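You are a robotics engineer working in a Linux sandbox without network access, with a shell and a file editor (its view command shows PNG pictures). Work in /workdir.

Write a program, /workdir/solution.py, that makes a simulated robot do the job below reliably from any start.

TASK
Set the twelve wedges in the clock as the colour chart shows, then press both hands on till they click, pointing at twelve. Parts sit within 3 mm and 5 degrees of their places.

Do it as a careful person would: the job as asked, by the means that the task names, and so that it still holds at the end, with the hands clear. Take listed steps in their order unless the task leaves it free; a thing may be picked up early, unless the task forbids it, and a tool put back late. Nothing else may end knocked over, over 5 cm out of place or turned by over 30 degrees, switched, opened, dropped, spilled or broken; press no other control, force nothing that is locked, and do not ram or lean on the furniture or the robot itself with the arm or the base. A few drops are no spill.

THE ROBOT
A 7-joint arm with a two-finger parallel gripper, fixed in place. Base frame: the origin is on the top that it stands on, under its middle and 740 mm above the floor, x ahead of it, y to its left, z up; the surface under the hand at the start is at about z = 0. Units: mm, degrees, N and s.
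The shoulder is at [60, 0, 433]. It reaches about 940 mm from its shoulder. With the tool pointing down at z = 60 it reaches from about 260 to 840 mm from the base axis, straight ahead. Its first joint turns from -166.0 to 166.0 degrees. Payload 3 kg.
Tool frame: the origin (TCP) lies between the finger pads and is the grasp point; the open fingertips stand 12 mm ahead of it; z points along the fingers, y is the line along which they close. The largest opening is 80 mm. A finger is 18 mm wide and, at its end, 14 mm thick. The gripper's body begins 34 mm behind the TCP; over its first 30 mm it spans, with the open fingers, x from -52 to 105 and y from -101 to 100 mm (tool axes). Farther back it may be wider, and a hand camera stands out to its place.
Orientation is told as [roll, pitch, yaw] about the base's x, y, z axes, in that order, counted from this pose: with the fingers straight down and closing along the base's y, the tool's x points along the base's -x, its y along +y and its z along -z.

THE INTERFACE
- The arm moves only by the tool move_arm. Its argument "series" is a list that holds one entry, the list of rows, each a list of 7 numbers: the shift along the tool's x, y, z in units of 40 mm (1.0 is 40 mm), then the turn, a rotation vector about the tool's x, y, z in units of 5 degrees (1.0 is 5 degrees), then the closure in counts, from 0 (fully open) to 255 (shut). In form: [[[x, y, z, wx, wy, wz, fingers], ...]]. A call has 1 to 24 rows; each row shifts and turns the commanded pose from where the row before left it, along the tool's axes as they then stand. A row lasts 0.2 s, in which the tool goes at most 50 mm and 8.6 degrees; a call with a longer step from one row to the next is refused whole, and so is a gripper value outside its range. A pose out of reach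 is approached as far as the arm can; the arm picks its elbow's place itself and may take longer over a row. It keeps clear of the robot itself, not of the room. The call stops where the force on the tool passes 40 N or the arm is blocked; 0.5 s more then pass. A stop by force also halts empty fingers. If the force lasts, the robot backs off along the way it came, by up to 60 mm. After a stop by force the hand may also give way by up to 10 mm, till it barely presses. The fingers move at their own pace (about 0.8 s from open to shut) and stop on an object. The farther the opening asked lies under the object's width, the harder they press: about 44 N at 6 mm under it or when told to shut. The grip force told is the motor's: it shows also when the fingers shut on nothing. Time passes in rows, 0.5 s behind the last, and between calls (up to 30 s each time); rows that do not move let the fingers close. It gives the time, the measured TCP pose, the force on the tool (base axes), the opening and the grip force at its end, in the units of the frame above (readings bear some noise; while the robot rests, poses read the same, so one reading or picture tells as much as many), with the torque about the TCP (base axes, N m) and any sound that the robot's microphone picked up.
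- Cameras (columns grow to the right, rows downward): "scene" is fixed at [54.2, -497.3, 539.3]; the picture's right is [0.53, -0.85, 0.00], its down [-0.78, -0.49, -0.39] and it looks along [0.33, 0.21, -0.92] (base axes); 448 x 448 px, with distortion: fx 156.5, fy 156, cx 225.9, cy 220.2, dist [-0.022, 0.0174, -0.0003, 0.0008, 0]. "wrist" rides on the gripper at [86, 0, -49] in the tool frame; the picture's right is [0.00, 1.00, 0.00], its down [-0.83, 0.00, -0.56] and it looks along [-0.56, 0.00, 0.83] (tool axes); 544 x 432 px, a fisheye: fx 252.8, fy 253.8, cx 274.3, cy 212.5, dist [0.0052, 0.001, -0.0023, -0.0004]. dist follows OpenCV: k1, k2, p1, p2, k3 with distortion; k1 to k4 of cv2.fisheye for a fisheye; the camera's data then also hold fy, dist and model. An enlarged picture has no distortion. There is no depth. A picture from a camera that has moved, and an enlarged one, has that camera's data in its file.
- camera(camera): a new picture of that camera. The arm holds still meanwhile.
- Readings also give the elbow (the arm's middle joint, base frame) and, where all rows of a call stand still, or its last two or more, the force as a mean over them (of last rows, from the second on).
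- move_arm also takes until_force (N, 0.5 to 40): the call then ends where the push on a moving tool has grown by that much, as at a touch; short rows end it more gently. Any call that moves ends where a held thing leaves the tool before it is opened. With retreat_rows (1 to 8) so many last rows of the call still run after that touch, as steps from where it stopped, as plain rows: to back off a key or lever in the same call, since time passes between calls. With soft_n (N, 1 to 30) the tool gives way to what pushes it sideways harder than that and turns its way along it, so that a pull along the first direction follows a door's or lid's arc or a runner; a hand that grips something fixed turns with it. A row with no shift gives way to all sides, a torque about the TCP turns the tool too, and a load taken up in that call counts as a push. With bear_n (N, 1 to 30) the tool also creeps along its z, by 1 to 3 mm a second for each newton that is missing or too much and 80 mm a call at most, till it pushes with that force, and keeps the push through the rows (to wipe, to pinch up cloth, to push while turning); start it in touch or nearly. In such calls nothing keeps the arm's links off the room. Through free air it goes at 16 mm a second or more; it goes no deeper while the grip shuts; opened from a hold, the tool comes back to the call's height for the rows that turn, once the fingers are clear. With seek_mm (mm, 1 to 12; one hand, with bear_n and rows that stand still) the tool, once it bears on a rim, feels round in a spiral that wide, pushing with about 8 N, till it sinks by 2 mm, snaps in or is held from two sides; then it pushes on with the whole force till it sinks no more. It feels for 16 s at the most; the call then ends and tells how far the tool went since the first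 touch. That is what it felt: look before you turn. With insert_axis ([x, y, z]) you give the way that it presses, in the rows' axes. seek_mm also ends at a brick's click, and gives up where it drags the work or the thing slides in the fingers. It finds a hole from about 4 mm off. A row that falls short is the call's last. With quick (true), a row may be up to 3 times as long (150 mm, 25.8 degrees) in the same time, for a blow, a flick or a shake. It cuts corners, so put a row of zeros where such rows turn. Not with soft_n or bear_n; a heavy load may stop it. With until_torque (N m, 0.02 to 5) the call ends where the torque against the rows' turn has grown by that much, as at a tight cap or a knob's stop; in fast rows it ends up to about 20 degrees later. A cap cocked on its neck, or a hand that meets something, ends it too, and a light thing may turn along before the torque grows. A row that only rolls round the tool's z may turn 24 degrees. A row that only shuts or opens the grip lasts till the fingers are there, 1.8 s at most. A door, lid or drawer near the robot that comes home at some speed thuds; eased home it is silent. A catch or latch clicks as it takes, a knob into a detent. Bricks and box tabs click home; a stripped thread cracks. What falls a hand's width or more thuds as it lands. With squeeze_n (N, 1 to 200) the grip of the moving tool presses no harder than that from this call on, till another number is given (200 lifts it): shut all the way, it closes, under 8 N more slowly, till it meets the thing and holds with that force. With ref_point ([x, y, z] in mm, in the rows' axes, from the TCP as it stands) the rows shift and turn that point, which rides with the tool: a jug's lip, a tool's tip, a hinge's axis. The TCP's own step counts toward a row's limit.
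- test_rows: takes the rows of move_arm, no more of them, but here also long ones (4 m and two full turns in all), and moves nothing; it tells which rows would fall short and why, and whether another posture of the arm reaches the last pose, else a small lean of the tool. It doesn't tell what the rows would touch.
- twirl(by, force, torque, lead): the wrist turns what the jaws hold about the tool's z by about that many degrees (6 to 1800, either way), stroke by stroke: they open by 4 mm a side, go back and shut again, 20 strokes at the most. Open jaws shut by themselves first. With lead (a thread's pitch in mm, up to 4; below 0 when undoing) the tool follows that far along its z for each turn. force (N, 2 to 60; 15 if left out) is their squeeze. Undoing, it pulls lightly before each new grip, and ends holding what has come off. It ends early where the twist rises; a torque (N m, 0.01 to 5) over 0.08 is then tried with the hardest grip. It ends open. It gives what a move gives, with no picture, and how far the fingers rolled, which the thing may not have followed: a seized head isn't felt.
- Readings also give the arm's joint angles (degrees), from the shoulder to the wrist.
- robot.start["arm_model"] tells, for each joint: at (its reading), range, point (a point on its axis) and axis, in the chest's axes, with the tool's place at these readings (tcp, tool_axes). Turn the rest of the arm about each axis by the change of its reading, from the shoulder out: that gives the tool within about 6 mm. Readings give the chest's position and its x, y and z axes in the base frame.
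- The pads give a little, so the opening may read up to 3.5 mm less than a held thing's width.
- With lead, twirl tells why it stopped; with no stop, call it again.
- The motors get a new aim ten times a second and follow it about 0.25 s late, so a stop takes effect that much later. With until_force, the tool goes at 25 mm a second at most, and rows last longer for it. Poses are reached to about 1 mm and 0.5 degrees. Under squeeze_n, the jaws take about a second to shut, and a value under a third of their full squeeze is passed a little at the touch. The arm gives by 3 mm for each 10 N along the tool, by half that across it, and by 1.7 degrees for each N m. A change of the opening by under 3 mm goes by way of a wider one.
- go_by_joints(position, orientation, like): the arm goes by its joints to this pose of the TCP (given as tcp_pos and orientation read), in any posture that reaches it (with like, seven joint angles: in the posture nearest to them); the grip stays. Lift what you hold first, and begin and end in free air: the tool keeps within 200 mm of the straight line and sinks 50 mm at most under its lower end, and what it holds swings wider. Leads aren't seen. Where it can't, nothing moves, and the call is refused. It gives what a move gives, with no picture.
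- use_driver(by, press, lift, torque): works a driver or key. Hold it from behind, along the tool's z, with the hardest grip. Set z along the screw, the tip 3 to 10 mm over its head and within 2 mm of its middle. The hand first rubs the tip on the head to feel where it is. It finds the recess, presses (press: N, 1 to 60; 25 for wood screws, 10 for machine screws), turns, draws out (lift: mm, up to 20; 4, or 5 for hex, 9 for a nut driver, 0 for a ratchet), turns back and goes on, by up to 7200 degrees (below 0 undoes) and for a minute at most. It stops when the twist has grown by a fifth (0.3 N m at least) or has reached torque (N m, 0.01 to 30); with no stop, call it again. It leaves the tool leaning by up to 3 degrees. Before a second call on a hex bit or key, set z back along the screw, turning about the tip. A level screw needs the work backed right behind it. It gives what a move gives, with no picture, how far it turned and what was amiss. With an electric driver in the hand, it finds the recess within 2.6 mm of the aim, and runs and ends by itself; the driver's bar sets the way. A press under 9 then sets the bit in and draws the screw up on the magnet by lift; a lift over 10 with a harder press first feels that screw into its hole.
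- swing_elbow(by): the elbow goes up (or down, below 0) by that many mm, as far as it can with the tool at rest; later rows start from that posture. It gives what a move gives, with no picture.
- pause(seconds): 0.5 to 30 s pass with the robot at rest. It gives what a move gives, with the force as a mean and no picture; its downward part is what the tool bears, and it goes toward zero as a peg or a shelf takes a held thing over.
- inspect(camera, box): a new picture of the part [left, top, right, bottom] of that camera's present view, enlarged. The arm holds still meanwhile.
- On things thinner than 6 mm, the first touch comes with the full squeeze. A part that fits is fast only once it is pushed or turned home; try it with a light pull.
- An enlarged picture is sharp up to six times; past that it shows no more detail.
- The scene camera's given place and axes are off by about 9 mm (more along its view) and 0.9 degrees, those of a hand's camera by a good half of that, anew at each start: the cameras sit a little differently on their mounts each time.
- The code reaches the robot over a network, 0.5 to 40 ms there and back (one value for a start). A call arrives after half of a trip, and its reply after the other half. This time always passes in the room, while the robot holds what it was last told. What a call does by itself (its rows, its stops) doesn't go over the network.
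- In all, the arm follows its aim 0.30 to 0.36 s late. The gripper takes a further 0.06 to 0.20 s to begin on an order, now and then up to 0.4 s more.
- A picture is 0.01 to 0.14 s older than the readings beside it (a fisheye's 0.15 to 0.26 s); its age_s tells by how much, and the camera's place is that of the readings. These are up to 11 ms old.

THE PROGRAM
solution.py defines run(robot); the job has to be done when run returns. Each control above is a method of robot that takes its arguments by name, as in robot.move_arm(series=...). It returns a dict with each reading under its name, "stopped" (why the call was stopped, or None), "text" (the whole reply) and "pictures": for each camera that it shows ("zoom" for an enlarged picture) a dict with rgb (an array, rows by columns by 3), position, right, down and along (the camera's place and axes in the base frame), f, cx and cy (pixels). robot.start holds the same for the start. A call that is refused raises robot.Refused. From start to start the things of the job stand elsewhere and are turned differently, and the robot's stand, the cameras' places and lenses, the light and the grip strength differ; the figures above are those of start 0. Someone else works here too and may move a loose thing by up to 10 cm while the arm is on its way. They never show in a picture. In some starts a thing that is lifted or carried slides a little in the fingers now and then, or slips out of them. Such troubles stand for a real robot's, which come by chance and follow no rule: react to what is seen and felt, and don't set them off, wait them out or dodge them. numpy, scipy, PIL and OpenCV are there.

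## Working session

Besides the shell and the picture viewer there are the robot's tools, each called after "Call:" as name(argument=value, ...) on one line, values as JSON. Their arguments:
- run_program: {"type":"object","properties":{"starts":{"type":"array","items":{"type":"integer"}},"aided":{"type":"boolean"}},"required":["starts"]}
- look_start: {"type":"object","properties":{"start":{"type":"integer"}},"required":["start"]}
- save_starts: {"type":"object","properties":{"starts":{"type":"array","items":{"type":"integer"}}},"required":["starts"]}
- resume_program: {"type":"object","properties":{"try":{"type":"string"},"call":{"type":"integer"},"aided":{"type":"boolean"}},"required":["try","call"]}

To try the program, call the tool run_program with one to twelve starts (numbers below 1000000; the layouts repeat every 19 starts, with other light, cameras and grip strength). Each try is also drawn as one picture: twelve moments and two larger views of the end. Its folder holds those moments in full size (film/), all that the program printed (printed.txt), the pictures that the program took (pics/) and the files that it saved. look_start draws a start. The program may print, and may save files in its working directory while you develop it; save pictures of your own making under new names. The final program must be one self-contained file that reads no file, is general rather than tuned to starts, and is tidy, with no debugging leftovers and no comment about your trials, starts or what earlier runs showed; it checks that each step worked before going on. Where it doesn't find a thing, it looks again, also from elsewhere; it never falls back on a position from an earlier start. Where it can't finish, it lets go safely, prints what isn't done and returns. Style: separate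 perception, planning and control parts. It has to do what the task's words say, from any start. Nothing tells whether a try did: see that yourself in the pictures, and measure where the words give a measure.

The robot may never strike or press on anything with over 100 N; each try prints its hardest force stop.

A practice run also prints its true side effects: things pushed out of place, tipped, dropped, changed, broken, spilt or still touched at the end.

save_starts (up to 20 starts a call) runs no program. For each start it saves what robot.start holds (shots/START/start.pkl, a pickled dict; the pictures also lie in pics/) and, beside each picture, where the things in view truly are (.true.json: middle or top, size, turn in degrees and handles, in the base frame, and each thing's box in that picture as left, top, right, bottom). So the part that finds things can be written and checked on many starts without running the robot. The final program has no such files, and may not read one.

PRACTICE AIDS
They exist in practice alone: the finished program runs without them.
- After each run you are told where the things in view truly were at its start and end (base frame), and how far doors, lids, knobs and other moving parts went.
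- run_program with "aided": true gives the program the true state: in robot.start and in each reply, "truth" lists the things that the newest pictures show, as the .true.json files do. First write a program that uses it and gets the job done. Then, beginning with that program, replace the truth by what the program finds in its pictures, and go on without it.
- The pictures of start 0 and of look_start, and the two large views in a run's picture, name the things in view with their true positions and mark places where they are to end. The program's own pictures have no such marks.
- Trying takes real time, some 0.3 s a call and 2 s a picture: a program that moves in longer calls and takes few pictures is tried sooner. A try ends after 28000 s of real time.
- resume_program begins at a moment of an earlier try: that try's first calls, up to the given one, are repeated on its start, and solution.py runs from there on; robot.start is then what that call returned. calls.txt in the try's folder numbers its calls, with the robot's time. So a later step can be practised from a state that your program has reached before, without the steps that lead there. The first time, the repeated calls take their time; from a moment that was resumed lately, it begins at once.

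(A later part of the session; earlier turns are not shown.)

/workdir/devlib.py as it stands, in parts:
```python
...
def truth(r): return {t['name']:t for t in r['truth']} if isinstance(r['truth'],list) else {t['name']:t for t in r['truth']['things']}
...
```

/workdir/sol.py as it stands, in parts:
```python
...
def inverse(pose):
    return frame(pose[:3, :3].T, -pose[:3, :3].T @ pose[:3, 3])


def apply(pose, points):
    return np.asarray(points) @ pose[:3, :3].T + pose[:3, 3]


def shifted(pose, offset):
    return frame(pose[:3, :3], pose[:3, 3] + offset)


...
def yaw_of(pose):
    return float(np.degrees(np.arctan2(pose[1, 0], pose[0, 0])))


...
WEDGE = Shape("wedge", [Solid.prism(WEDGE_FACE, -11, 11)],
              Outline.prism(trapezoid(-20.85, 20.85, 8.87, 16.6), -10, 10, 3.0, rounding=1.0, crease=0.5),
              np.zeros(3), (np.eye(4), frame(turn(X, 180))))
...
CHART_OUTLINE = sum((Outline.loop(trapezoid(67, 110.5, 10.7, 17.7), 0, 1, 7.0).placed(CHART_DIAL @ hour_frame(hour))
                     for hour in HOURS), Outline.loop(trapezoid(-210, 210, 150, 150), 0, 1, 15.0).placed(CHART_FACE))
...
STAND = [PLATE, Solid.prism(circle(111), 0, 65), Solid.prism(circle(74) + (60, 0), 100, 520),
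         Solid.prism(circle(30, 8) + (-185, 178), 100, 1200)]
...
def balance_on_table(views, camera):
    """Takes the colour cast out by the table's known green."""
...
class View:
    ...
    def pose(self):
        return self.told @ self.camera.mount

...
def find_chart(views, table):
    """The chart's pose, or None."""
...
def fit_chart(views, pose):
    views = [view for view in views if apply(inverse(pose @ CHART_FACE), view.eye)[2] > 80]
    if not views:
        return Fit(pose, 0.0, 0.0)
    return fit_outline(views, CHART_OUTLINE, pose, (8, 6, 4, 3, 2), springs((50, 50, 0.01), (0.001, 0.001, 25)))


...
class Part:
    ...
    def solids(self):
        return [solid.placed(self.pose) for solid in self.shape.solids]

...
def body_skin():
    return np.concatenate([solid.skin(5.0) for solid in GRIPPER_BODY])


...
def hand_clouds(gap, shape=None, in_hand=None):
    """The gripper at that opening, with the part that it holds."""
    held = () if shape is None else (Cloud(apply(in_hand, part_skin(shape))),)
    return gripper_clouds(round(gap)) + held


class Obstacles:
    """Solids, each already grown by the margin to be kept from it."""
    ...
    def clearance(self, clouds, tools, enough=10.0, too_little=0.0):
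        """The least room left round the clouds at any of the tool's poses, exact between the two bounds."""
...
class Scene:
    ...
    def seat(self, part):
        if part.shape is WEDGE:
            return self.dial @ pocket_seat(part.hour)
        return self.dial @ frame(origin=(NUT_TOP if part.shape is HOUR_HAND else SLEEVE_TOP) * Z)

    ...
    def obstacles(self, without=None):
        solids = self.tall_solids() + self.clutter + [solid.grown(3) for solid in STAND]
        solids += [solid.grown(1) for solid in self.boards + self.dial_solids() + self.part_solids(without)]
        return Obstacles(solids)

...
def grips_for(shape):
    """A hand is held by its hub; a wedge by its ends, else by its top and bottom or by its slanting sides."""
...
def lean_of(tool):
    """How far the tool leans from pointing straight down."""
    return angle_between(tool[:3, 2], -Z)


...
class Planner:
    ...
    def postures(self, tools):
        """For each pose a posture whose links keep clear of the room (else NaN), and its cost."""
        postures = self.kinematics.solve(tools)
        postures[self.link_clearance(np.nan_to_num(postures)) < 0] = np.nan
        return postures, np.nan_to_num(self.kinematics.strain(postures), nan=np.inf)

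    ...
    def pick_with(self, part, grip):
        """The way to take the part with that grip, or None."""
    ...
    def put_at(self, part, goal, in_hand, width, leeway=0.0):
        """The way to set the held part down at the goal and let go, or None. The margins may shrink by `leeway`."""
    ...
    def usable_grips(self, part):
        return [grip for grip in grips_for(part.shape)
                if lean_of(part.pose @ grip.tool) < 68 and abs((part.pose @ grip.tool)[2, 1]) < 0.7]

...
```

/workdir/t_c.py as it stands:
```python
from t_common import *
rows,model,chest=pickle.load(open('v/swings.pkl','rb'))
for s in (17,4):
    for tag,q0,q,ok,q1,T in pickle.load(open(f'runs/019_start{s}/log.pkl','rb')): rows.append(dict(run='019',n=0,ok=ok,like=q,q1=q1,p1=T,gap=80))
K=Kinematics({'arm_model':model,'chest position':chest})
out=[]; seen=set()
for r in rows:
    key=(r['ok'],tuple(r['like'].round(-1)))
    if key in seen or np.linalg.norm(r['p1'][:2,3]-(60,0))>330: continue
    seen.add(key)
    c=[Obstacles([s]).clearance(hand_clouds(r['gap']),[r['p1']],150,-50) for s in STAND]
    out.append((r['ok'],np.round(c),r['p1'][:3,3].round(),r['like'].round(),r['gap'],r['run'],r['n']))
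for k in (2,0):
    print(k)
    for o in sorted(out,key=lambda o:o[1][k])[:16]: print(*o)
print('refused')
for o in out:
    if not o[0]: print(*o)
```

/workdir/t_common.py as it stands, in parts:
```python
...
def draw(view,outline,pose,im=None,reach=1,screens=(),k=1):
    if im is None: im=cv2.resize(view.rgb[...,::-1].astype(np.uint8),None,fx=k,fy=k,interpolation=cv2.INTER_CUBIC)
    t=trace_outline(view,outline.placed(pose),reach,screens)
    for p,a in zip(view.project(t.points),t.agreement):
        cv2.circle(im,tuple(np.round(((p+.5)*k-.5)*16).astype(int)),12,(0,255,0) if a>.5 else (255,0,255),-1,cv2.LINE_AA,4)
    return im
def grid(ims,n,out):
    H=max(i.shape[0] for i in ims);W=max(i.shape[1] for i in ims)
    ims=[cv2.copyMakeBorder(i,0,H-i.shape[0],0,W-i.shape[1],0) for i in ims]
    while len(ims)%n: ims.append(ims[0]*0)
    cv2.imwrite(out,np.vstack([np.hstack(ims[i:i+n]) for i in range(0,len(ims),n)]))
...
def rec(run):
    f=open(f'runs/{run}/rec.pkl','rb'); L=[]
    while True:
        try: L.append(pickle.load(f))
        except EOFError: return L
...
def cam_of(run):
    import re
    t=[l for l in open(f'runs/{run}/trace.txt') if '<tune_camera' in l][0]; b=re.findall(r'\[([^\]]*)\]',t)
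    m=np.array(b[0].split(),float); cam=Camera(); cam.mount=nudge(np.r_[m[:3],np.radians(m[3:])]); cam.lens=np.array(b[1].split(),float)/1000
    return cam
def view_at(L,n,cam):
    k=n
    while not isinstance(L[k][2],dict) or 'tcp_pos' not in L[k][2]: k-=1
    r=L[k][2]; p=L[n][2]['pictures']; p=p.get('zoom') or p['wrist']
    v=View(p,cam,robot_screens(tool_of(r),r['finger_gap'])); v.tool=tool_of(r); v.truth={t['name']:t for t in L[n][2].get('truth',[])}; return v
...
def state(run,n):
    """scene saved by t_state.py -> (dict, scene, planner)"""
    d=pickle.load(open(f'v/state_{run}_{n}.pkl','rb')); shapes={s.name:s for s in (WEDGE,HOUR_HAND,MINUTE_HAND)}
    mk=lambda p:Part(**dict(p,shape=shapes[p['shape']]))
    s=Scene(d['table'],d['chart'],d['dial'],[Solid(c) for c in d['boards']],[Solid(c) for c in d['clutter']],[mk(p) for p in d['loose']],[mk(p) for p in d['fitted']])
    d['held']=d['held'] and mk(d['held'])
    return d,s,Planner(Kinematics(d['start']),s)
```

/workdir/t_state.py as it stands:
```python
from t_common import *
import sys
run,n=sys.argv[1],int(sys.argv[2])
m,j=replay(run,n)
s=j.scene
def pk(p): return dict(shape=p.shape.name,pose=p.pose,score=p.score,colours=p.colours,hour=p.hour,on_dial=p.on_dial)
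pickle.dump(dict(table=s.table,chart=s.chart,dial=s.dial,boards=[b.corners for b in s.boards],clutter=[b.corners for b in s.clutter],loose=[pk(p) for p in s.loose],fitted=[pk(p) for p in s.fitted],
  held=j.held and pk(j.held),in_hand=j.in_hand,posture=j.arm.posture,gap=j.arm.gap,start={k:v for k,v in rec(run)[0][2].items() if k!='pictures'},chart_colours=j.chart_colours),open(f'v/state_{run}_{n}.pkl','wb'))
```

```bash
cd /workdir && cat >> t_c.py <<'E'
print('----')
cand=[]; seen=set()
for r in rows:
    key=(r['ok'],tuple(r['like'].round(-1)))
    if key in seen or np.linalg.norm(r['p1'][:2,3]-(60,0))>300 or r['p1'][2,3]>300 or (r['run'],r['n'])==('018_start9',185): continue
    seen.add(key); pts=apply(r['p1'],body_skin()); d=np.linalg.norm(pts[:,:2]-(60,0),axis=1)
    if d.min()<125:
        prof=[round(d[(pts[:,2]>=a)&(pts[:,2]<a+30)].min(initial=999)) for a in range(100,330,30)]
        cand.append((r['ok'],prof,pts[d.argmin()].round(),apply(inverse(r['p1']),pts[d.argmin()]).round(),r['like'].round()))
for c in sorted(cand,key=lambda c:min(c[1])): print(*c)
E
python t_c.py | sed -n '/----/,$p'
```

```text
----
False [92, 89, 88, 90, 86, 85, 85, 999] [142. -21. 295.] [ -39.  -22. -215.] [  0.  22.   0. 168. 160.  17.   0.]
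False [91, 89, 88, 90, 89, 86, 85, 999] [142.  21. 295.] [ -39.   22. -215.] [   0.   22.    0.  168. -160.   17.    0.]
False [999, 115, 91, 91, 94, 100, 109, 123] [140. -43. 183.] [-52. -15. -45.] [  0.  22.   0. 162. 160. -10.   0.]
False [999, 116, 91, 91, 94, 100, 117, 123] [140.  43. 183.] [-52.  15. -45.] [   0.   22.    0.  162. -160.  -10.    0.]
True [186, 161, 123, 98, 108, 212, 236, 999] [157.  15. 210.] [106.  15. -43.] [  8.  15.  -0. 169.  -9.  34.   2.]
False [98, 98, 98, 106, 105, 104, 106, 999] [154. -25. 172.] [-52. -15. -90.] [  0.  22.   0. 168. 140.  17.  30.]
False [98, 98, 98, 106, 106, 106, 106, 999] [154.  25. 172.] [-52.  15. -90.] [   0.   22.    0.  168. -140.   17.  -30.]
True [114, 107, 101, 99, 132, 157, 157, 999] [147.  46. 214.] [ -30.  102. -135.] [  23.   24.   -2.  159. -143.    9.   19.]
False [101, 99, 99, 99, 156, 156, 156, 999] [148.  45. 180.] [ -21.  102. -112.] [  10.   24.   -1.  162. -128.   17.   21.]
False [999, 102, 99, 99, 99, 103, 156, 156] [148.  45. 220.] [ -21.  102. -113.] [   7.   12.   -2.  169. -115.   15.    4.]
False [105, 104, 104, 104, 107, 161, 161, 999] [162. -20. 161.] [-10. 102. -80.] [ -25.   24.   -2.  160. -133.    9.   28.]
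True [999, 999, 112, 107, 105, 151, 147, 140] [160.  30. 224.] [106.  15. -85.] [  57.    2.  -12.  168.  142.    3. -149.]
True [160, 146, 144, 130, 118, 105, 108, 167] [163. -18. 277.] [ -39.  -22. -215.] [  0.  16.   0. 168. 160.  30.   0.]
True [159, 146, 144, 131, 118, 105, 107, 168] [163.  18. 277.] [ -39.   22. -215.] [   0.   16.    0.  168. -160.   30.    0.]
True [999, 139, 109, 111, 116, 127, 132, 137] [150. -61. 175.] [-52. -15. -45.] [  0.  22.   0. 168. 120. -10.  90.]
True [999, 139, 109, 111, 116, 127, 132, 137] [150.  61. 175.] [-52.  15. -45.] [   0.   22.    0.  168. -120.  -10.  -90.]
True [112, 110, 112, 125, 128, 131, 134, 999] [168. -16. 133.] [-52. -15. -45.] [  0.  22.   0. 168. 120.  17.  60.]
True [113, 110, 111, 125, 128, 131, 134, 999] [168.  16. 133.] [-52.  15. -45.] [   0.   22.    0.  168. -120.   17.  -60.]
True [999, 123, 114, 110, 114, 121, 135, 159] [169. -17. 213.] [ -22. -102. -100.] [  0.  10.   0. 168. 120.  15.   0.]
True [999, 145, 138, 134, 126, 116, 114, 110] [168. -22. 320.] [ -39.  -22. -215.] [  0.  10.   0. 168. 160.  15.   0.]
True [999, 146, 137, 134, 126, 121, 114, 110] [168.  21. 320.] [ -39.   22. -215.] [   0.   10.    0.  168. -160.   15.    0.]
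True [166, 138, 122, 112, 110, 134, 174, 198] [170.   0. 239.] [ -30.  102. -135.] [   0.   16.    0.  168. -100.   30.  -30.]
True [999, 999, 117, 112, 111, 158, 153, 147] [151. -63. 223.] [106.  15. -85.] [   6.    3.  -13.  168.  139.    3. -146.]
True [177, 113, 111, 111, 124, 141, 173, 229] [171.   6. 183.] [ -20. -102.  -66.] [  0.  16.   0. 168.  80.  30.  30.]
True [177, 113, 111, 111, 117, 130, 196, 230] [171.  -6. 183.] [-20. 102. -66.] [  0.  16.   0. 168. -80.  30. -30.]
True [141, 117, 115, 113, 116, 180, 190, 999] [173.  -4. 211.] [ -30.  102. -100.] [  0.  22.   0. 168. -80.  17. -60.]
True [999, 163, 116, 113, 113, 118, 141, 175] [146. -72. 208.] [  22. -102.  -75.] [  0.  22.   0. 162. 120. -10. -30.]
True [999, 116, 115, 113, 114, 124, 167, 170] [171.  19. 216.] [ -30.  102. -100.] [   0.   22.    0.  168. -100.  -10.  -60.]
True [141, 117, 115, 116, 123, 148, 190, 999] [174.  16. 188.] [ -22. -102.  -75.] [  0.  22.   0. 168.  80.  17.  60.]
True [999, 116, 115, 116, 119, 124, 141, 170] [173. -21. 190.] [ -22. -102.  -75.] [  0.  22.   0. 168. 100. -10.  60.]
True [205, 177, 131, 115, 130, 224, 243, 999] [175.   1. 199.] [106.   1. -43.] [  0.  16.   0. 168.   0.  30.   0.]
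True [999, 120, 119, 118, 116, 120, 173, 176] [174.  18. 221.] [ -30.  102. -100.] [   0.   22.    0.  162. -120.  -10.  -30.]
True [117, 117, 117, 126, 130, 153, 188, 999] [176.  20. 163.] [  22. -102.  -75.] [ 28.  22.   2. 164. 103.  14. -21.]
True [192, 171, 131, 117, 132, 222, 242, 999] [176.  19. 199.] [106. -15. -43.] [  0.  16.   0. 168.  20.  30.   0.]
True [192, 171, 134, 117, 131, 223, 242, 999] [176. -19. 199.] [106.  15. -43.] [  0.  16.   0. 168. -20.  30.   0.]
True [183, 133, 118, 131, 215, 230, 245, 999] [178.   8. 165.] [106. -15. -43.] [  0.  22.   0. 168.  20.  17.   0.]
True [183, 129, 118, 131, 215, 230, 245, 999] [178.  -8. 165.] [106.  15. -43.] [  0.  22.   0. 168. -20.  17.   0.]
True [999, 120, 118, 118, 119, 126, 134, 145] [178.  -4. 199.] [-28. -73. -75.] [  0.  22.   0. 162. 140. -10.  30.]
True [999, 120, 118, 118, 119, 126, 140, 146] [178.   0. 198.] [-28.  76. -75.] [   0.   22.    0.  162. -140.  -10.  -30.]
True [166, 138, 122, 119, 118, 138, 169, 201] [178.  -6. 236.] [ -30.  -92. -135.] [  0.  16.   0. 168. 100.  30.  30.]
True [999, 159, 125, 120, 119, 123, 144, 177] [175.  31. 227.] [ -22. -102. -100.] [ 16.  10.   3. 170. 102.  16.  26.]
True [121, 119, 119, 128, 129, 151, 184, 999] [176.  25. 160.] [  22. -102.  -75.] [ 25.  24.   4. 159. 121.   7. -33.]
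True [189, 131, 119, 133, 217, 232, 247, 999] [179.   1. 165.] [106.   1. -43.] [  0.  22.   0. 168.   0.  17.   0.]
True [153, 156, 121, 122, 129, 204, 218, 999] [175.  35. 189.] [106. -15. -43.] [  0.  16.   0. 168.  60.  30. -30.]
True [153, 156, 121, 122, 129, 204, 218, 999] [175. -35. 189.] [106.  15. -43.] [  0.  16.   0. 168. -60.  30.  30.]
True [161, 150, 147, 140, 132, 123, 122, 171] [177. -34. 284.] [ -39.  -22. -215.] [  0.  16.   0. 168. 140.  30.  30.]
True [159, 154, 146, 129, 122, 149, 148, 180] [177. -36. 239.] [ -30.  102. -135.] [   0.   16.    0.  168. -120.   30.  -30.]
True [160, 150, 147, 141, 132, 123, 122, 171] [177.  34. 284.] [ -39.   22. -215.] [   0.   16.    0.  168. -140.   30.  -30.]
True [124, 123, 123, 124, 189, 193, 199, 999] [160. -73. 167.] [ 22. 102. -85.] [-34.  22.  -1. 163. -98.  30.  11.]
True [128, 124, 127, 123, 124, 156, 163, 999] [179. -30. 210.] [ -30.  102. -100.] [   0.   22.    0.  168. -100.   17.  -60.]
True [196, 144, 124, 136, 225, 242, 262, 999] [167.  62. 172.] [106. -10. -43.] [ 30.  22.  -1. 166. -16.  23.  19.]
True [129, 124, 127, 124, 125, 136, 164, 999] [182.  21. 207.] [ -30.  -92. -100.] [  0.  22.   0. 168. 100.  17.  60.]
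True [160, 155, 146, 131, 125, 127, 148, 180] [182.  28. 236.] [ -30.  -92. -135.] [  0.  16.   0. 168. 120.  30.  30.]
```

```bash
cd /workdir && cat > t_c.py <<'E'
from t_common import *
d,s,pl=state('018_start17',110)
L=rec('018_start17'); T={t['name']:t for t in L[0][2]['truth']}
for r in L[:84]:
    if isinstance(r[2],dict): T.update({t['name']:t for t in r[2].get('truth',[])})
print(d['chart_colours'])
for p in sorted(s.loose,key=lambda p:p.hour):
    if p.shape is WEDGE:
        n=min(T,key=lambda n:np.linalg.norm(np.array(T[n].get('centre',[9e3,0,0]))-p.middle))
        print(p.hour,n,np.round(p.score,2),np.array(p.colours).round(2).tolist())
cam=cam_of('018_start17')
grid([L[n][2]['pictures']['wrist']['rgb'][...,::-1] for n in range(1,16) if L[n][0]=='camera'],3,'v/a.png')
E
python t_c.py
```

```text
[[1.7  0.82 0.36]
 [1.36 0.4  0.34]
 [1.82 1.03 1.27]
 [1.31 0.92 1.35]
 [1.69 1.55 1.7 ]
 [0.77 1.35 1.22]
 [1.76 1.84 1.02]
 [4.98 4.23 2.93]
 [3.04 2.56 1.78]
 [1.73 1.46 1.02]
 [1.68 1.61 1.49]
 [1.74 1.3  0.31]]
3 pink wedge 0.89 [[2.16, 1.33, 1.61], [2.17, 1.32, 1.61], [2.26, 1.54, 1.81]]
4 purple wedge 0.87 [[1.0, 0.54, 1.33], [1.02, 0.57, 1.33]]
5 blue wedge 0.92 [[1.01, 1.13, 1.71], [0.57, 0.77, 1.49], [0.88, 1.02, 1.66]]
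6 teal wedge 0.92 [[0.71, 1.36, 1.4], [0.6, 1.31, 1.34], [0.9, 1.41, 1.43]]
7 green wedge 0.82 [[0.88, 1.22, 0.74], [0.76, 1.26, 0.55], [0.89, 1.32, 0.7]]
8 orange wedge 0.88 [[2.09, 1.23, 0.81], [2.08, 1.25, 0.82], [2.14, 1.13, 0.62]]
9 white wedge 0.9 [[1.79, 1.74, 1.72], [1.81, 1.73, 1.71], [1.73, 1.74, 1.77]]
10 black wedge 0.83 [[2.11, 2.08, 2.07], [0.61, 0.62, 0.61], [0.94, 0.95, 0.94]]
11 grey wedge 0.82 [[1.15, 1.17, 1.18], [1.14, 1.15, 1.18], [1.21, 1.23, 1.25]]
12 yellow wedge 0.92 [[2.03, 1.7, 0.87], [2.01, 1.68, 0.87], [2.02, 1.68, 0.84]]
```

View /workdir/v/a.png

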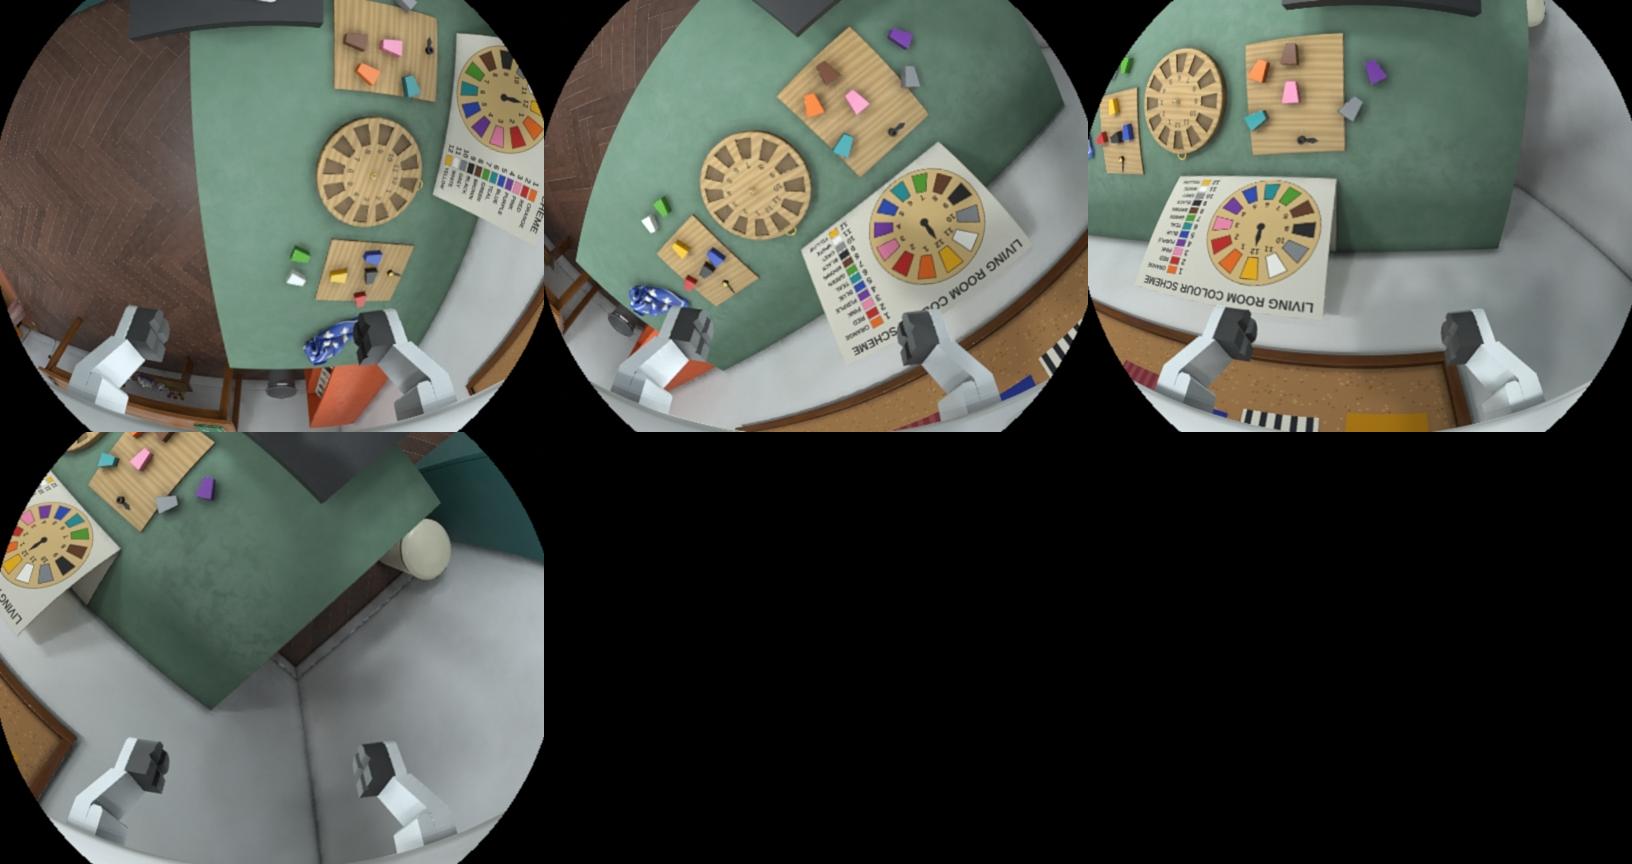

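```bash
cd /workdir && cat > t_c.py <<'E'
from t_common import *
d,s,pl=state('018_start17',110)
L=rec('018_start17'); cam=cam_of('018_start17')
V=[view_at(L,n,cam) for n in range(1,16) if L[n][0]=='camera']
balance_on_table(V,cam)
print(s.chart[:3,3],yaw_of(s.chart),[v.truth.get('colour chart') for v in V][2])
f=fit_chart(V,s.chart); print(f.score,f.count)
c=find_chart(V,s.table); f=fit_chart(V,c); print(c[:3,3],yaw_of(c),f.score,f.count)
grid([draw(v,CHART_OUTLINE,s.chart,k=1.5) for v in V[1:3]],2,'v/a.png')
E
python t_c.py
```

```text
[ 596.84 -273.88    0.  ] -96.55623713128314 None
0.28025940589878295 709.0
[ 584.57 -261.09    0.  ] -92.92922862771312 0.9060040612494512 741.0
```

View /workdir/v/a.png

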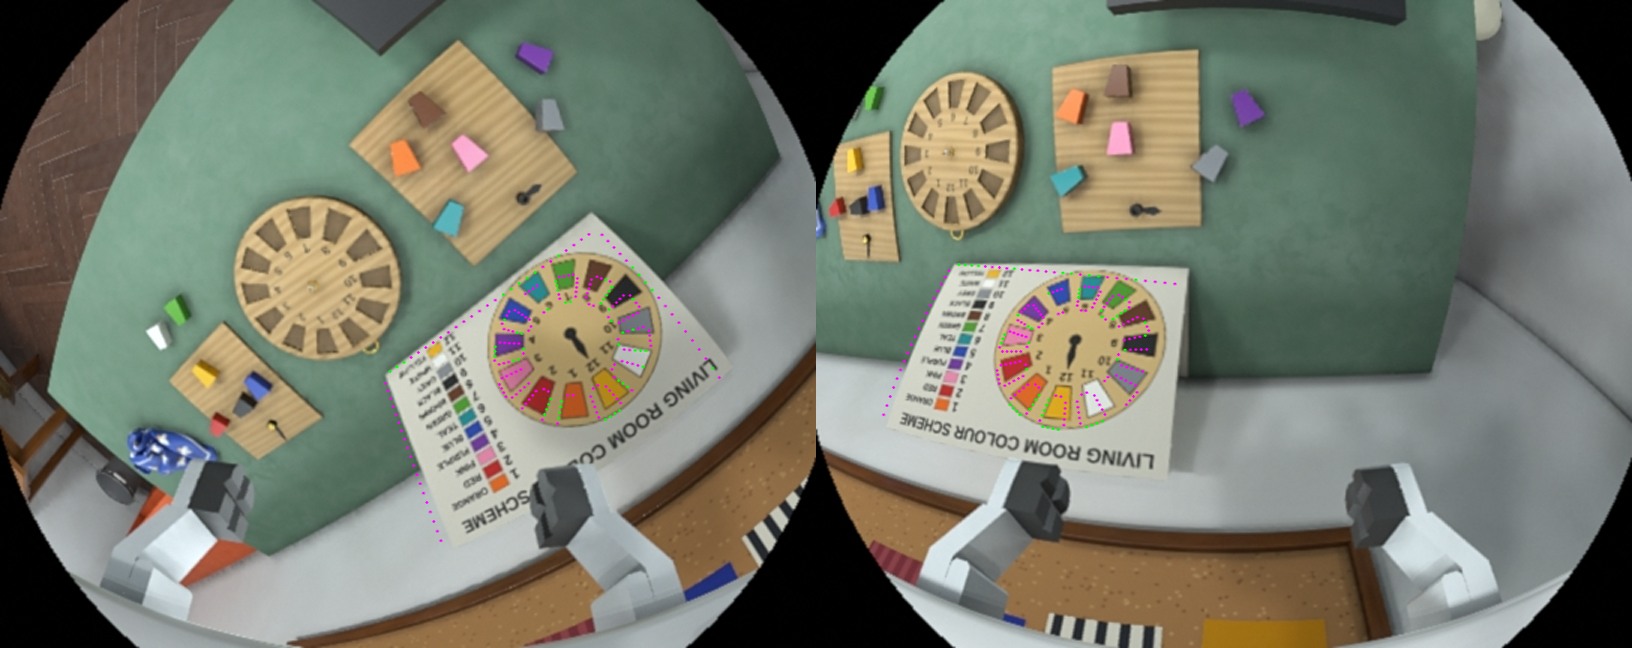

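```bash
cd /workdir && cat > t_c.py <<'E'
from t_common import *
d,s,pl=state('018_start14',451)
p=[p for p in s.loose if p.shape is WEDGE][0]; print(p.middle,p.pose[:3,0])
G=pl.usable_grips(p); others=s.obstacles(without=p)
res=[]
for g in G:
    T=p.pose@g.tool
    c=[Obstacles([o]).clearance(hand_clouds(g.width),[T],20,-30) for o in others.solids]
    res.append((min(c),int(np.argmin(c)),g,T))
res.sort(key=lambda r:-r[0])
print([ (i,o.corners.mean(axis=0).round() if len(o.corners) else o.planes) for i,o in enumerate(others.solids[:16])])
for c,i,g,T in res[:14]: print(round(c,1),i,round(g.width),g.cost,round(lean_of(T)),T[:3,3].round(),T[:3,2].round(2),T[:3,0].round(2),pl.postures([T])[0].round(),pl.pick_with(p,g) is not None)
E
python t_c.py; python tv.py 018_start2 | cut -c1-150 | sed -n 1,42p
```

```text
[167.55 -19.19  13.52] [ 0.04 -0.98  0.18]
[(0, array([580., 383., 107.])), (1, array([[ 0. ,  0. ,  1. , -1.5]])), (2, array([[  0.,  -1.,  -0., 948.]])), (3, array([[ -0.  ,   1.  ,  -0.  , 580.63]])), (4, array([[ -1.,  -0.,  -0., 649.]])), (5, array([ 276., -416.,   30.])), (6, array([-42.,  43.,  82.])), (7, array([-0., -0., 32.])), (8, array([ 60.,  -0., 310.])), (9, array([-185.,  178.,  650.])), (10, array([314., -94.,  -1.])), (11, array([315., 466.,  -1.])), (12, array([297., 181.,  13.])), (13, array([297., 181.,  38.])), (14, array([419., 508.,  14.])), (15, array([419., 487.,   9.]))]
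-1.2 10 44 9.0 32 [176. -16.  28.] [-0.49 -0.18 -0.85] [ 0.87 -0.06 -0.49] [[  -3.   40.   -9.  164.  -67.   11. -121.]] False
-2.9 10 44 6.0 32 [175. -17.  26.] [-0.49 -0.18 -0.85] [ 0.87 -0.06 -0.49] [[  -3.   40.   -9.  164.  -68.   10. -120.]] False
-4.6 10 44 3.0 32 [174. -17.  25.] [-0.49 -0.18 -0.85] [ 0.87 -0.06 -0.49] [[  -2.   41.  -10.  163.  -69.   10. -119.]] False
-6.3 10 44 0.0 32 [173. -17.  23.] [-0.49 -0.18 -0.85] [ 0.87 -0.06 -0.49] [[  -2.   42.  -10.  163.  -70.   10. -119.]] False
-7.6 20 44 3.0 46 [177. -17.  23.] [-0.7  -0.16 -0.7 ] [-0.71  0.1   0.7 ] [[ -1.  41.  -2. 160. -24.  25.  25.]] False
-7.8 20 44 9.0 46 [179. -16.  25.] [-0.7  -0.16 -0.7 ] [-0.71  0.1   0.7 ] [[ -1.  40.  -2. 160. -23.  26.  24.]] False
-7.9 20 44 6.0 46 [178. -17.  24.] [-0.7  -0.16 -0.7 ] [-0.71  0.1   0.7 ] [[ -1.  41.  -2. 160. -23.  26.  25.]] False
-7.9 6 44 9.0 25 [174. -16.  29.] [-0.38 -0.18 -0.91] [ 0.93 -0.03 -0.38] [[  -8.   41.   -7.  161. -102.   11.  -91.]] False
-8.7 6 44 6.0 25 [173. -16.  27.] [-0.38 -0.18 -0.91] [ 0.93 -0.03 -0.38] [[  -8.   41.   -7.  161. -103.   11.  -90.]] False
-8.9 8 44 0.0 46 [175. -17.  21.] [-0.7  -0.16 -0.7 ] [-0.71  0.1   0.7 ] [[ -1.  42.  -2. 160. -24.  25.  25.]] False
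-9.4 6 44 3.0 25 [172. -17.  25.] [-0.38 -0.18 -0.91] [ 0.93 -0.03 -0.38] [[  -8.   42.   -7.  160. -104.   11.  -89.]] False
-10.2 6 44 0.0 25 [172. -17.  24.] [-0.38 -0.18 -0.91] [ 0.93 -0.03 -0.38] [[  -8.   42.   -8.  160. -104.   11.  -88.]] False
-11.3 20 44 9.0 53 [181. -17.  24.] [-0.79 -0.14 -0.6 ] [-0.61  0.12  0.78] [[ -0.  43.  -1. 155. -15.  35.  18.]] False
-11.8 20 44 6.0 53 [179. -17.  22.] [-0.79 -0.14 -0.6 ] [-0.61  0.12  0.78] [[ -0.  43.  -1. 155. -15.  35.  18.]] False
28 <tune_camera [0.32 -3.4 11.41 -0.38 -0.54 -0.36] [0.2 1.9 1.3] dial [315.4 -14.7 -0.] -0.1
28 >examine [343.5 -376.] 150.66 0 <found wed.90 wed.94 min.88
37 >examine [265.5 290.] 152.38 0 <found wed.93 wed.88 wed.85 wed.83 wed.97 wed.89 hou.79
49 >examine [220.5 -214.] 154.69 0 <found wed.97 wed.89 wed.94
61 >examine [111. -451.] 110 0 <found wed.91
70 >examine [453. -13.] 110 0 <found 
79 wedge 5 (w44 open64 lean30 at[309. -211. 34.]) OK
96 wedge 6 (w44 open64 lean0 at[314. 166. 30.])
104 >lay_down
110 >examine [119.9 380.3 11.4] 190 <found wed.93
119 wedge 6 (w44 open64 lean8 at[119. 379. 22.])
126 >lay_down
128 <fit_held Fit(0.95,29) d[0.22 -0. -0.73 0. 1.69 0.]
132 >examine [119.8 380.2 11.2] 190 <found wed.94
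141 wedge 7 (w29 open49 lean30 at[135. -220. 26.])
148 <fit_resting Fit(0.01,41) d[-0.1 0. 0. 0. -0. -0.05] z11.0
148 <still_there NO
149 >examine [130.2 -212.9 11.] 190 <found wed.90
158 <pick_up False
158 wedge 7 (w28 open48 lean45 at[70. -175. 19.])
165 >lay_down
172 >examine [499.9 -300.5 10.4] 190 <found wed.89
181 wedge 8 (w31 open51 lean7 at[215. 279. 32.])
194 <fit_held Fit(0.80,50) d[0. 0.2 -0.06 0.22 -0.08 1.36]
197 <lower_into err[-0.26 -0.03 3.97] rot[-0.28 0.13 -0.14] lean8
218 <feel_for_opening True OK
223 wedge 1 (w44 open64 lean30 at[210. 220. 34.]) OK
241 wedge 2 (w33 open53 lean0 at[369. -466. 22.]) OK
258 wedge 3 (w44 open64 lean0 at[296. 271. 30.])
268 <fit_held Fit(0.92,37) d[-0.85 0.09 0.09 -0.04 -1.57 0.04]
271 <lower_into err[0.23 0.48 5.39] rot[-0.25 -0.27 0.36] lean2
295 <feel_for_opening True OK
299 wedge 4 (w44 open64 lean23 at[253. 378. 33.])
314 <lower_into err[0.27 -0.25 4.52] rot[-0.07 0.02 -0.07] lean23
317 <feel_for_opening True OK
321 wedge 9 (w44 open64 lean23 at[314. -293. 33.])
331 <fit_held Fit(0.81,43) d[-0. 0.08 -0.7 -0. 0.03 0.]
334 <lower_into err[-0.01 -0.22 5.34] rot[-0.45 0.03 0.12] lean23
343 <feel_for_opening True OK
348 wedge 10 (w44 open64 lean0 at[317. 362. 30.])
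358 <fit_held Fit(0.79,38) d[-0.01 0.02 -0.2 -0. -0.06 0.]
361 <lower_into err[0.4 -0.09 5.6] rot[0.1 -0.26 0.37] lean0
```

```bash
cd /workdir && python t_state.py 018_start2 119; cat > t_c.py <<'E'
from t_common import *
d,s,pl=state('018_start2',119)
p=[p for p in s.loose if p.hour==6][0]; print(p.middle,[q.name for q in s.fitted])
for fitted in (s.fitted,[]):
  s.fitted=fitted; seat=s.seat(p); others=s.obstacles(without=p); res=[]
  for g in grips_for(WEDGE):
    T=seat@g.tool
    if lean_of(T)>55 or abs(T[2,1])>.1: continue
    c=[Obstacles([o]).clearance(hand_clouds(g.width+4),[T],20,-30) for o in others.solids]
    res.append((min(c),int(np.argmin(c)),g,T))
  res.sort(key=lambda r:-r[0])
  for c,i,g,T in res[:9]: print(round(c,1),others.solids[i].corners.mean(axis=0).round(),round(g.width),g.cost,round(lean_of(T)),T[:3,3].round(),T[:3,0].round(2),pl.postures([T,shifted(T,40*Z)])[0].round()[-1],pl.put_at(p,seat,inverse(g.tool),g.width) is not None,pl.pick_with(p,g) is not None)
  print()
E
python t_c.py
```

```text
ended at 120
[120.32 380.25  11.  ] ['wedge 5']
2.2 [235. -62.  31.] 33 39.5 0 [216. -15.  46.] [ 1. -0. -0.] [nan nan nan nan nan nan nan] False True
2.2 [235. -62.  31.] 33 33.5 0 [216. -15.  42.] [ 1. -0. -0.] [nan nan nan nan nan nan nan] False True
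2.2 [235. -62.  31.] 33 36.5 0 [216. -15.  44.] [ 1. -0. -0.] [nan nan nan nan nan nan nan] False True
2.2 [235. -62.  31.] 33 42.5 0 [216. -15.  48.] [ 1. -0. -0.] [nan nan nan nan nan nan nan] False True
1.9 [235. -62.  31.] 34 42.5 7 [214. -15.  48.] [ 0.99 -0.    0.13] [nan nan nan nan nan nan nan] False True
1.9 [235. -62.  31.] 34 39.5 7 [214. -15.  46.] [ 0.99 -0.    0.13] [nan nan nan nan nan nan nan] False True
1.8 [235. -62.  31.] 34 36.5 7 [214. -15.  44.] [ 0.99 -0.    0.13] [nan nan nan nan nan nan nan] False True
1.7 [235. -62.  31.] 33 39.5 8 [218. -15.  46.] [ 0.99 -0.   -0.13] [nan nan nan nan nan nan nan] False True
1.7 [235. -62.  31.] 34 33.5 7 [214. -15.  42.] [ 0.99 -0.    0.13] [nan nan nan nan nan nan nan] False True

9.0 [316. -15.  13.] 28 42.5 0 [230. -15.  48.] [ 1. -0. -0.] [nan nan nan nan nan nan nan] False True
9.0 [316. -15.  13.] 33 42.5 0 [216. -15.  48.] [ 1. -0. -0.] [nan nan nan nan nan nan nan] False True
9.0 [316. -15.  13.] 31 39.0 0 [223. -15.  48.] [ 1. -0. -0.] [nan nan nan nan nan nan nan] False True
7.8 [316. -15.  13.] 28 42.5 8 [232. -15.  48.] [ 0.99 -0.   -0.13] [nan nan nan nan nan nan nan] False True
7.8 [316. -15.  13.] 29 42.5 7 [228. -15.  48.] [ 0.99 -0.    0.13] [nan nan nan nan nan nan nan] False True
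7.8 [316. -15.  13.] 31 39.0 8 [225. -15.  48.] [ 0.99 -0.   -0.13] [nan nan nan nan nan nan nan] False True
7.8 [316. -15.  13.] 31 39.0 7 [221. -15.  48.] [ 0.99 -0.    0.13] [nan nan nan nan nan nan nan] False True
7.8 [316. -15.  13.] 33 42.5 8 [218. -15.  48.] [ 0.99 -0.   -0.13] [nan nan nan nan nan nan nan] False True
7.0 [316. -15.  13.] 33 39.5 0 [216. -15.  46.] [ 1. -0. -0.] [nan nan nan nan nan nan nan] False True
```

```bash
cd /workdir && cat > t_c.py <<'E'
from t_common import *
d,s,pl=state('018_start2',119)
p=[p for p in s.loose if p.hour==6][0]; print(p.middle,[q.name for q in s.fitted])
for fitted in (s.fitted,[]):
  s.fitted=fitted; seat=s.seat(p); others=s.obstacles(without=p); res=[]
  for g in grips_for(WEDGE):
    T=seat@g.tool
    if lean_of(T)>55 or abs(T[2,1])>.1: continue
    c=[Obstacles([o]).clearance(hand_clouds(g.width+4),[T,shifted(T,40*Z)],20,-30) for o in others.solids]
    if min(c)>-4: res.append((min(c),int(np.argmin(c)),g,T))
  res.sort(key=lambda r:-r[0]); seen=set()
  for c,i,g,T in res:
    key=tuple(T[:3,0].round(2))
    if key in seen: continue
    seen.add(key)
    Q=pl.postures([T,shifted(T,40*Z),shifted(T,25*Z)])[0].round()
    print(round(c,1),others.solids[i].corners.mean(axis=0).round(),round(g.width),g.cost,round(lean_of(T)),T[:3,3].round(),T[:3,0].round(2),*Q[:,[1,3,4]],pl.put_at(p,seat,inverse(g.tool),g.width) is not None,pl.pick_with(p,g) is not None, round(Obstacles([STAND[2]]).clearance(hand_clouds(g.width+4),[T,shifted(T,40*Z)],99,-30)))
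  print()
E
python t_c.py
```

```text
[120.32 380.25  11.  ] ['wedge 5']
2.2 [235. -62.  31.] 33 39.5 0 [216. -15.  46.] [ 1. -0. -0.] [nan nan nan] [nan nan nan] [nan nan nan] False True 28
1.9 [235. -62.  31.] 34 42.5 7 [214. -15.  48.] [ 0.99 -0.    0.13] [nan nan nan] [nan nan nan] [nan nan nan] False True 7
1.7 [235. -62.  31.] 33 39.5 8 [218. -15.  46.] [ 0.99 -0.   -0.13] [nan nan nan] [nan nan nan] [nan nan nan] False True 36
1.1 [235. -62.  31.] 33 42.5 15 [220. -15.  47.] [ 0.97 -0.   -0.26] [nan nan nan] [nan nan nan] [nan nan nan] False True 45
0.9 [235. -62.  31.] 32 42.5 23 [222. -15.  47.] [-0.92  0.    0.38] [nan nan nan] [nan nan nan] [nan nan nan] False True 5
0.8 [235. -62.  31.] 32 42.5 23 [222. -15.  47.] [ 0.92 -0.   -0.38] [nan nan nan] [nan nan nan] [nan nan nan] False False 55
0.3 [235. -62.  31.] 32 42.5 30 [224. -15.  46.] [-0.87  0.    0.5 ] [ 32. 167. -10.] [nan nan nan] [ 24. 170.  -9.] False True 18
-0.6 [235. -62.  31.] 32 42.5 38 [226. -15.  44.] [-0.79  0.    0.61] [ 33. 162.  -7.] [ 22. 166.  -5.] [ 26. 165.  -6.] False True 32
-0.9 [235. -62.  31.] 28 36.5 15 [233. -15.  44.] [-0.97  0.    0.26] [nan nan nan] [nan nan nan] [nan nan nan] False True 6
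-1.8 [235. -62.  31.] 31 42.5 45 [228. -15.  43.] [-0.71  0.    0.71] [ 35. 157.  -5.] [ 26. 160.  -4.] [ 29. 159.  -4.] False True 47
-2.5 [316. -15.  38.] 27 42.5 30 [238. -15.  46.] [ 0.87 -0.   -0.5 ] [ 31. 165.  -8.] [ 20. 169.  -7.] [ 24. 168.  -8.] False False 79
-3.5 [316. -15.  38.] 26 39.5 53 [242. -15.  40.] [-0.61  0.    0.79] [ 39. 149.  -3.] [ 30. 153.  -3.] [ 34. 151.  -3.] False False 75

9.0 [316. -15.  13.] 28 42.5 0 [230. -15.  48.] [ 1. -0. -0.] [nan nan nan] [nan nan nan] [nan nan nan] False True 41
7.8 [316. -15.  13.] 28 42.5 8 [232. -15.  48.] [ 0.99 -0.   -0.13] [nan nan nan] [nan nan nan] [nan nan nan] False True 50
7.8 [316. -15.  13.] 29 42.5 7 [228. -15.  48.] [ 0.99 -0.    0.13] [nan nan nan] [nan nan nan] [nan nan nan] False True 21
6.5 [316. -15.  13.] 30 39.0 15 [227. -15.  47.] [ 0.97 -0.   -0.26] [nan nan nan] [nan nan nan] [nan nan nan] False True 52
5.2 [316. -15.  13.] 30 39.0 23 [229. -15.  47.] [-0.92  0.    0.38] [nan nan nan] [nan nan nan] [nan nan nan] False True 12
3.9 [ 60.  -0. 310.] 28 42.5 15 [234. -15.  47.] [-0.97  0.    0.26] [nan nan nan] [nan nan nan] [nan nan nan] False True 7
3.8 [316. -15.  13.] 29 39.0 30 [231. -15.  46.] [-0.87  0.    0.5 ] [ 31. 166.  -9.] [nan nan nan] [ 24. 169.  -8.] False True 25
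3.5 [316. -15.  38.] 27 42.5 23 [236. -15.  47.] [ 0.92 -0.   -0.38] [ 31. 169.  -8.] [nan nan nan] [nan nan nan] False False 69
2.5 [316. -15.  13.] 29 39.0 38 [233. -15.  44.] [-0.79  0.    0.61] [ 33. 161.  -6.] [ 22. 165.  -5.] [ 26. 163.  -5.] True True 39
-0.5 [316. -15.  38.] 31 42.5 45 [228. -15.  43.] [-0.71  0.    0.71] [ 35. 157.  -5.] [ 26. 160.  -4.] [ 29. 159.  -4.] False True 47
-2.5 [316. -15.  38.] 27 42.5 30 [238. -15.  46.] [ 0.87 -0.   -0.5 ] [ 31. 165.  -8.] [ 20. 169.  -7.] [ 24. 168.  -8.] False False 79
-3.5 [316. -15.  38.] 26 39.5 53 [242. -15.  40.] [-0.61  0.    0.79] [ 39. 149.  -3.] [ 30. 153.  -3.] [ 34. 151.  -3.] False False 75
```

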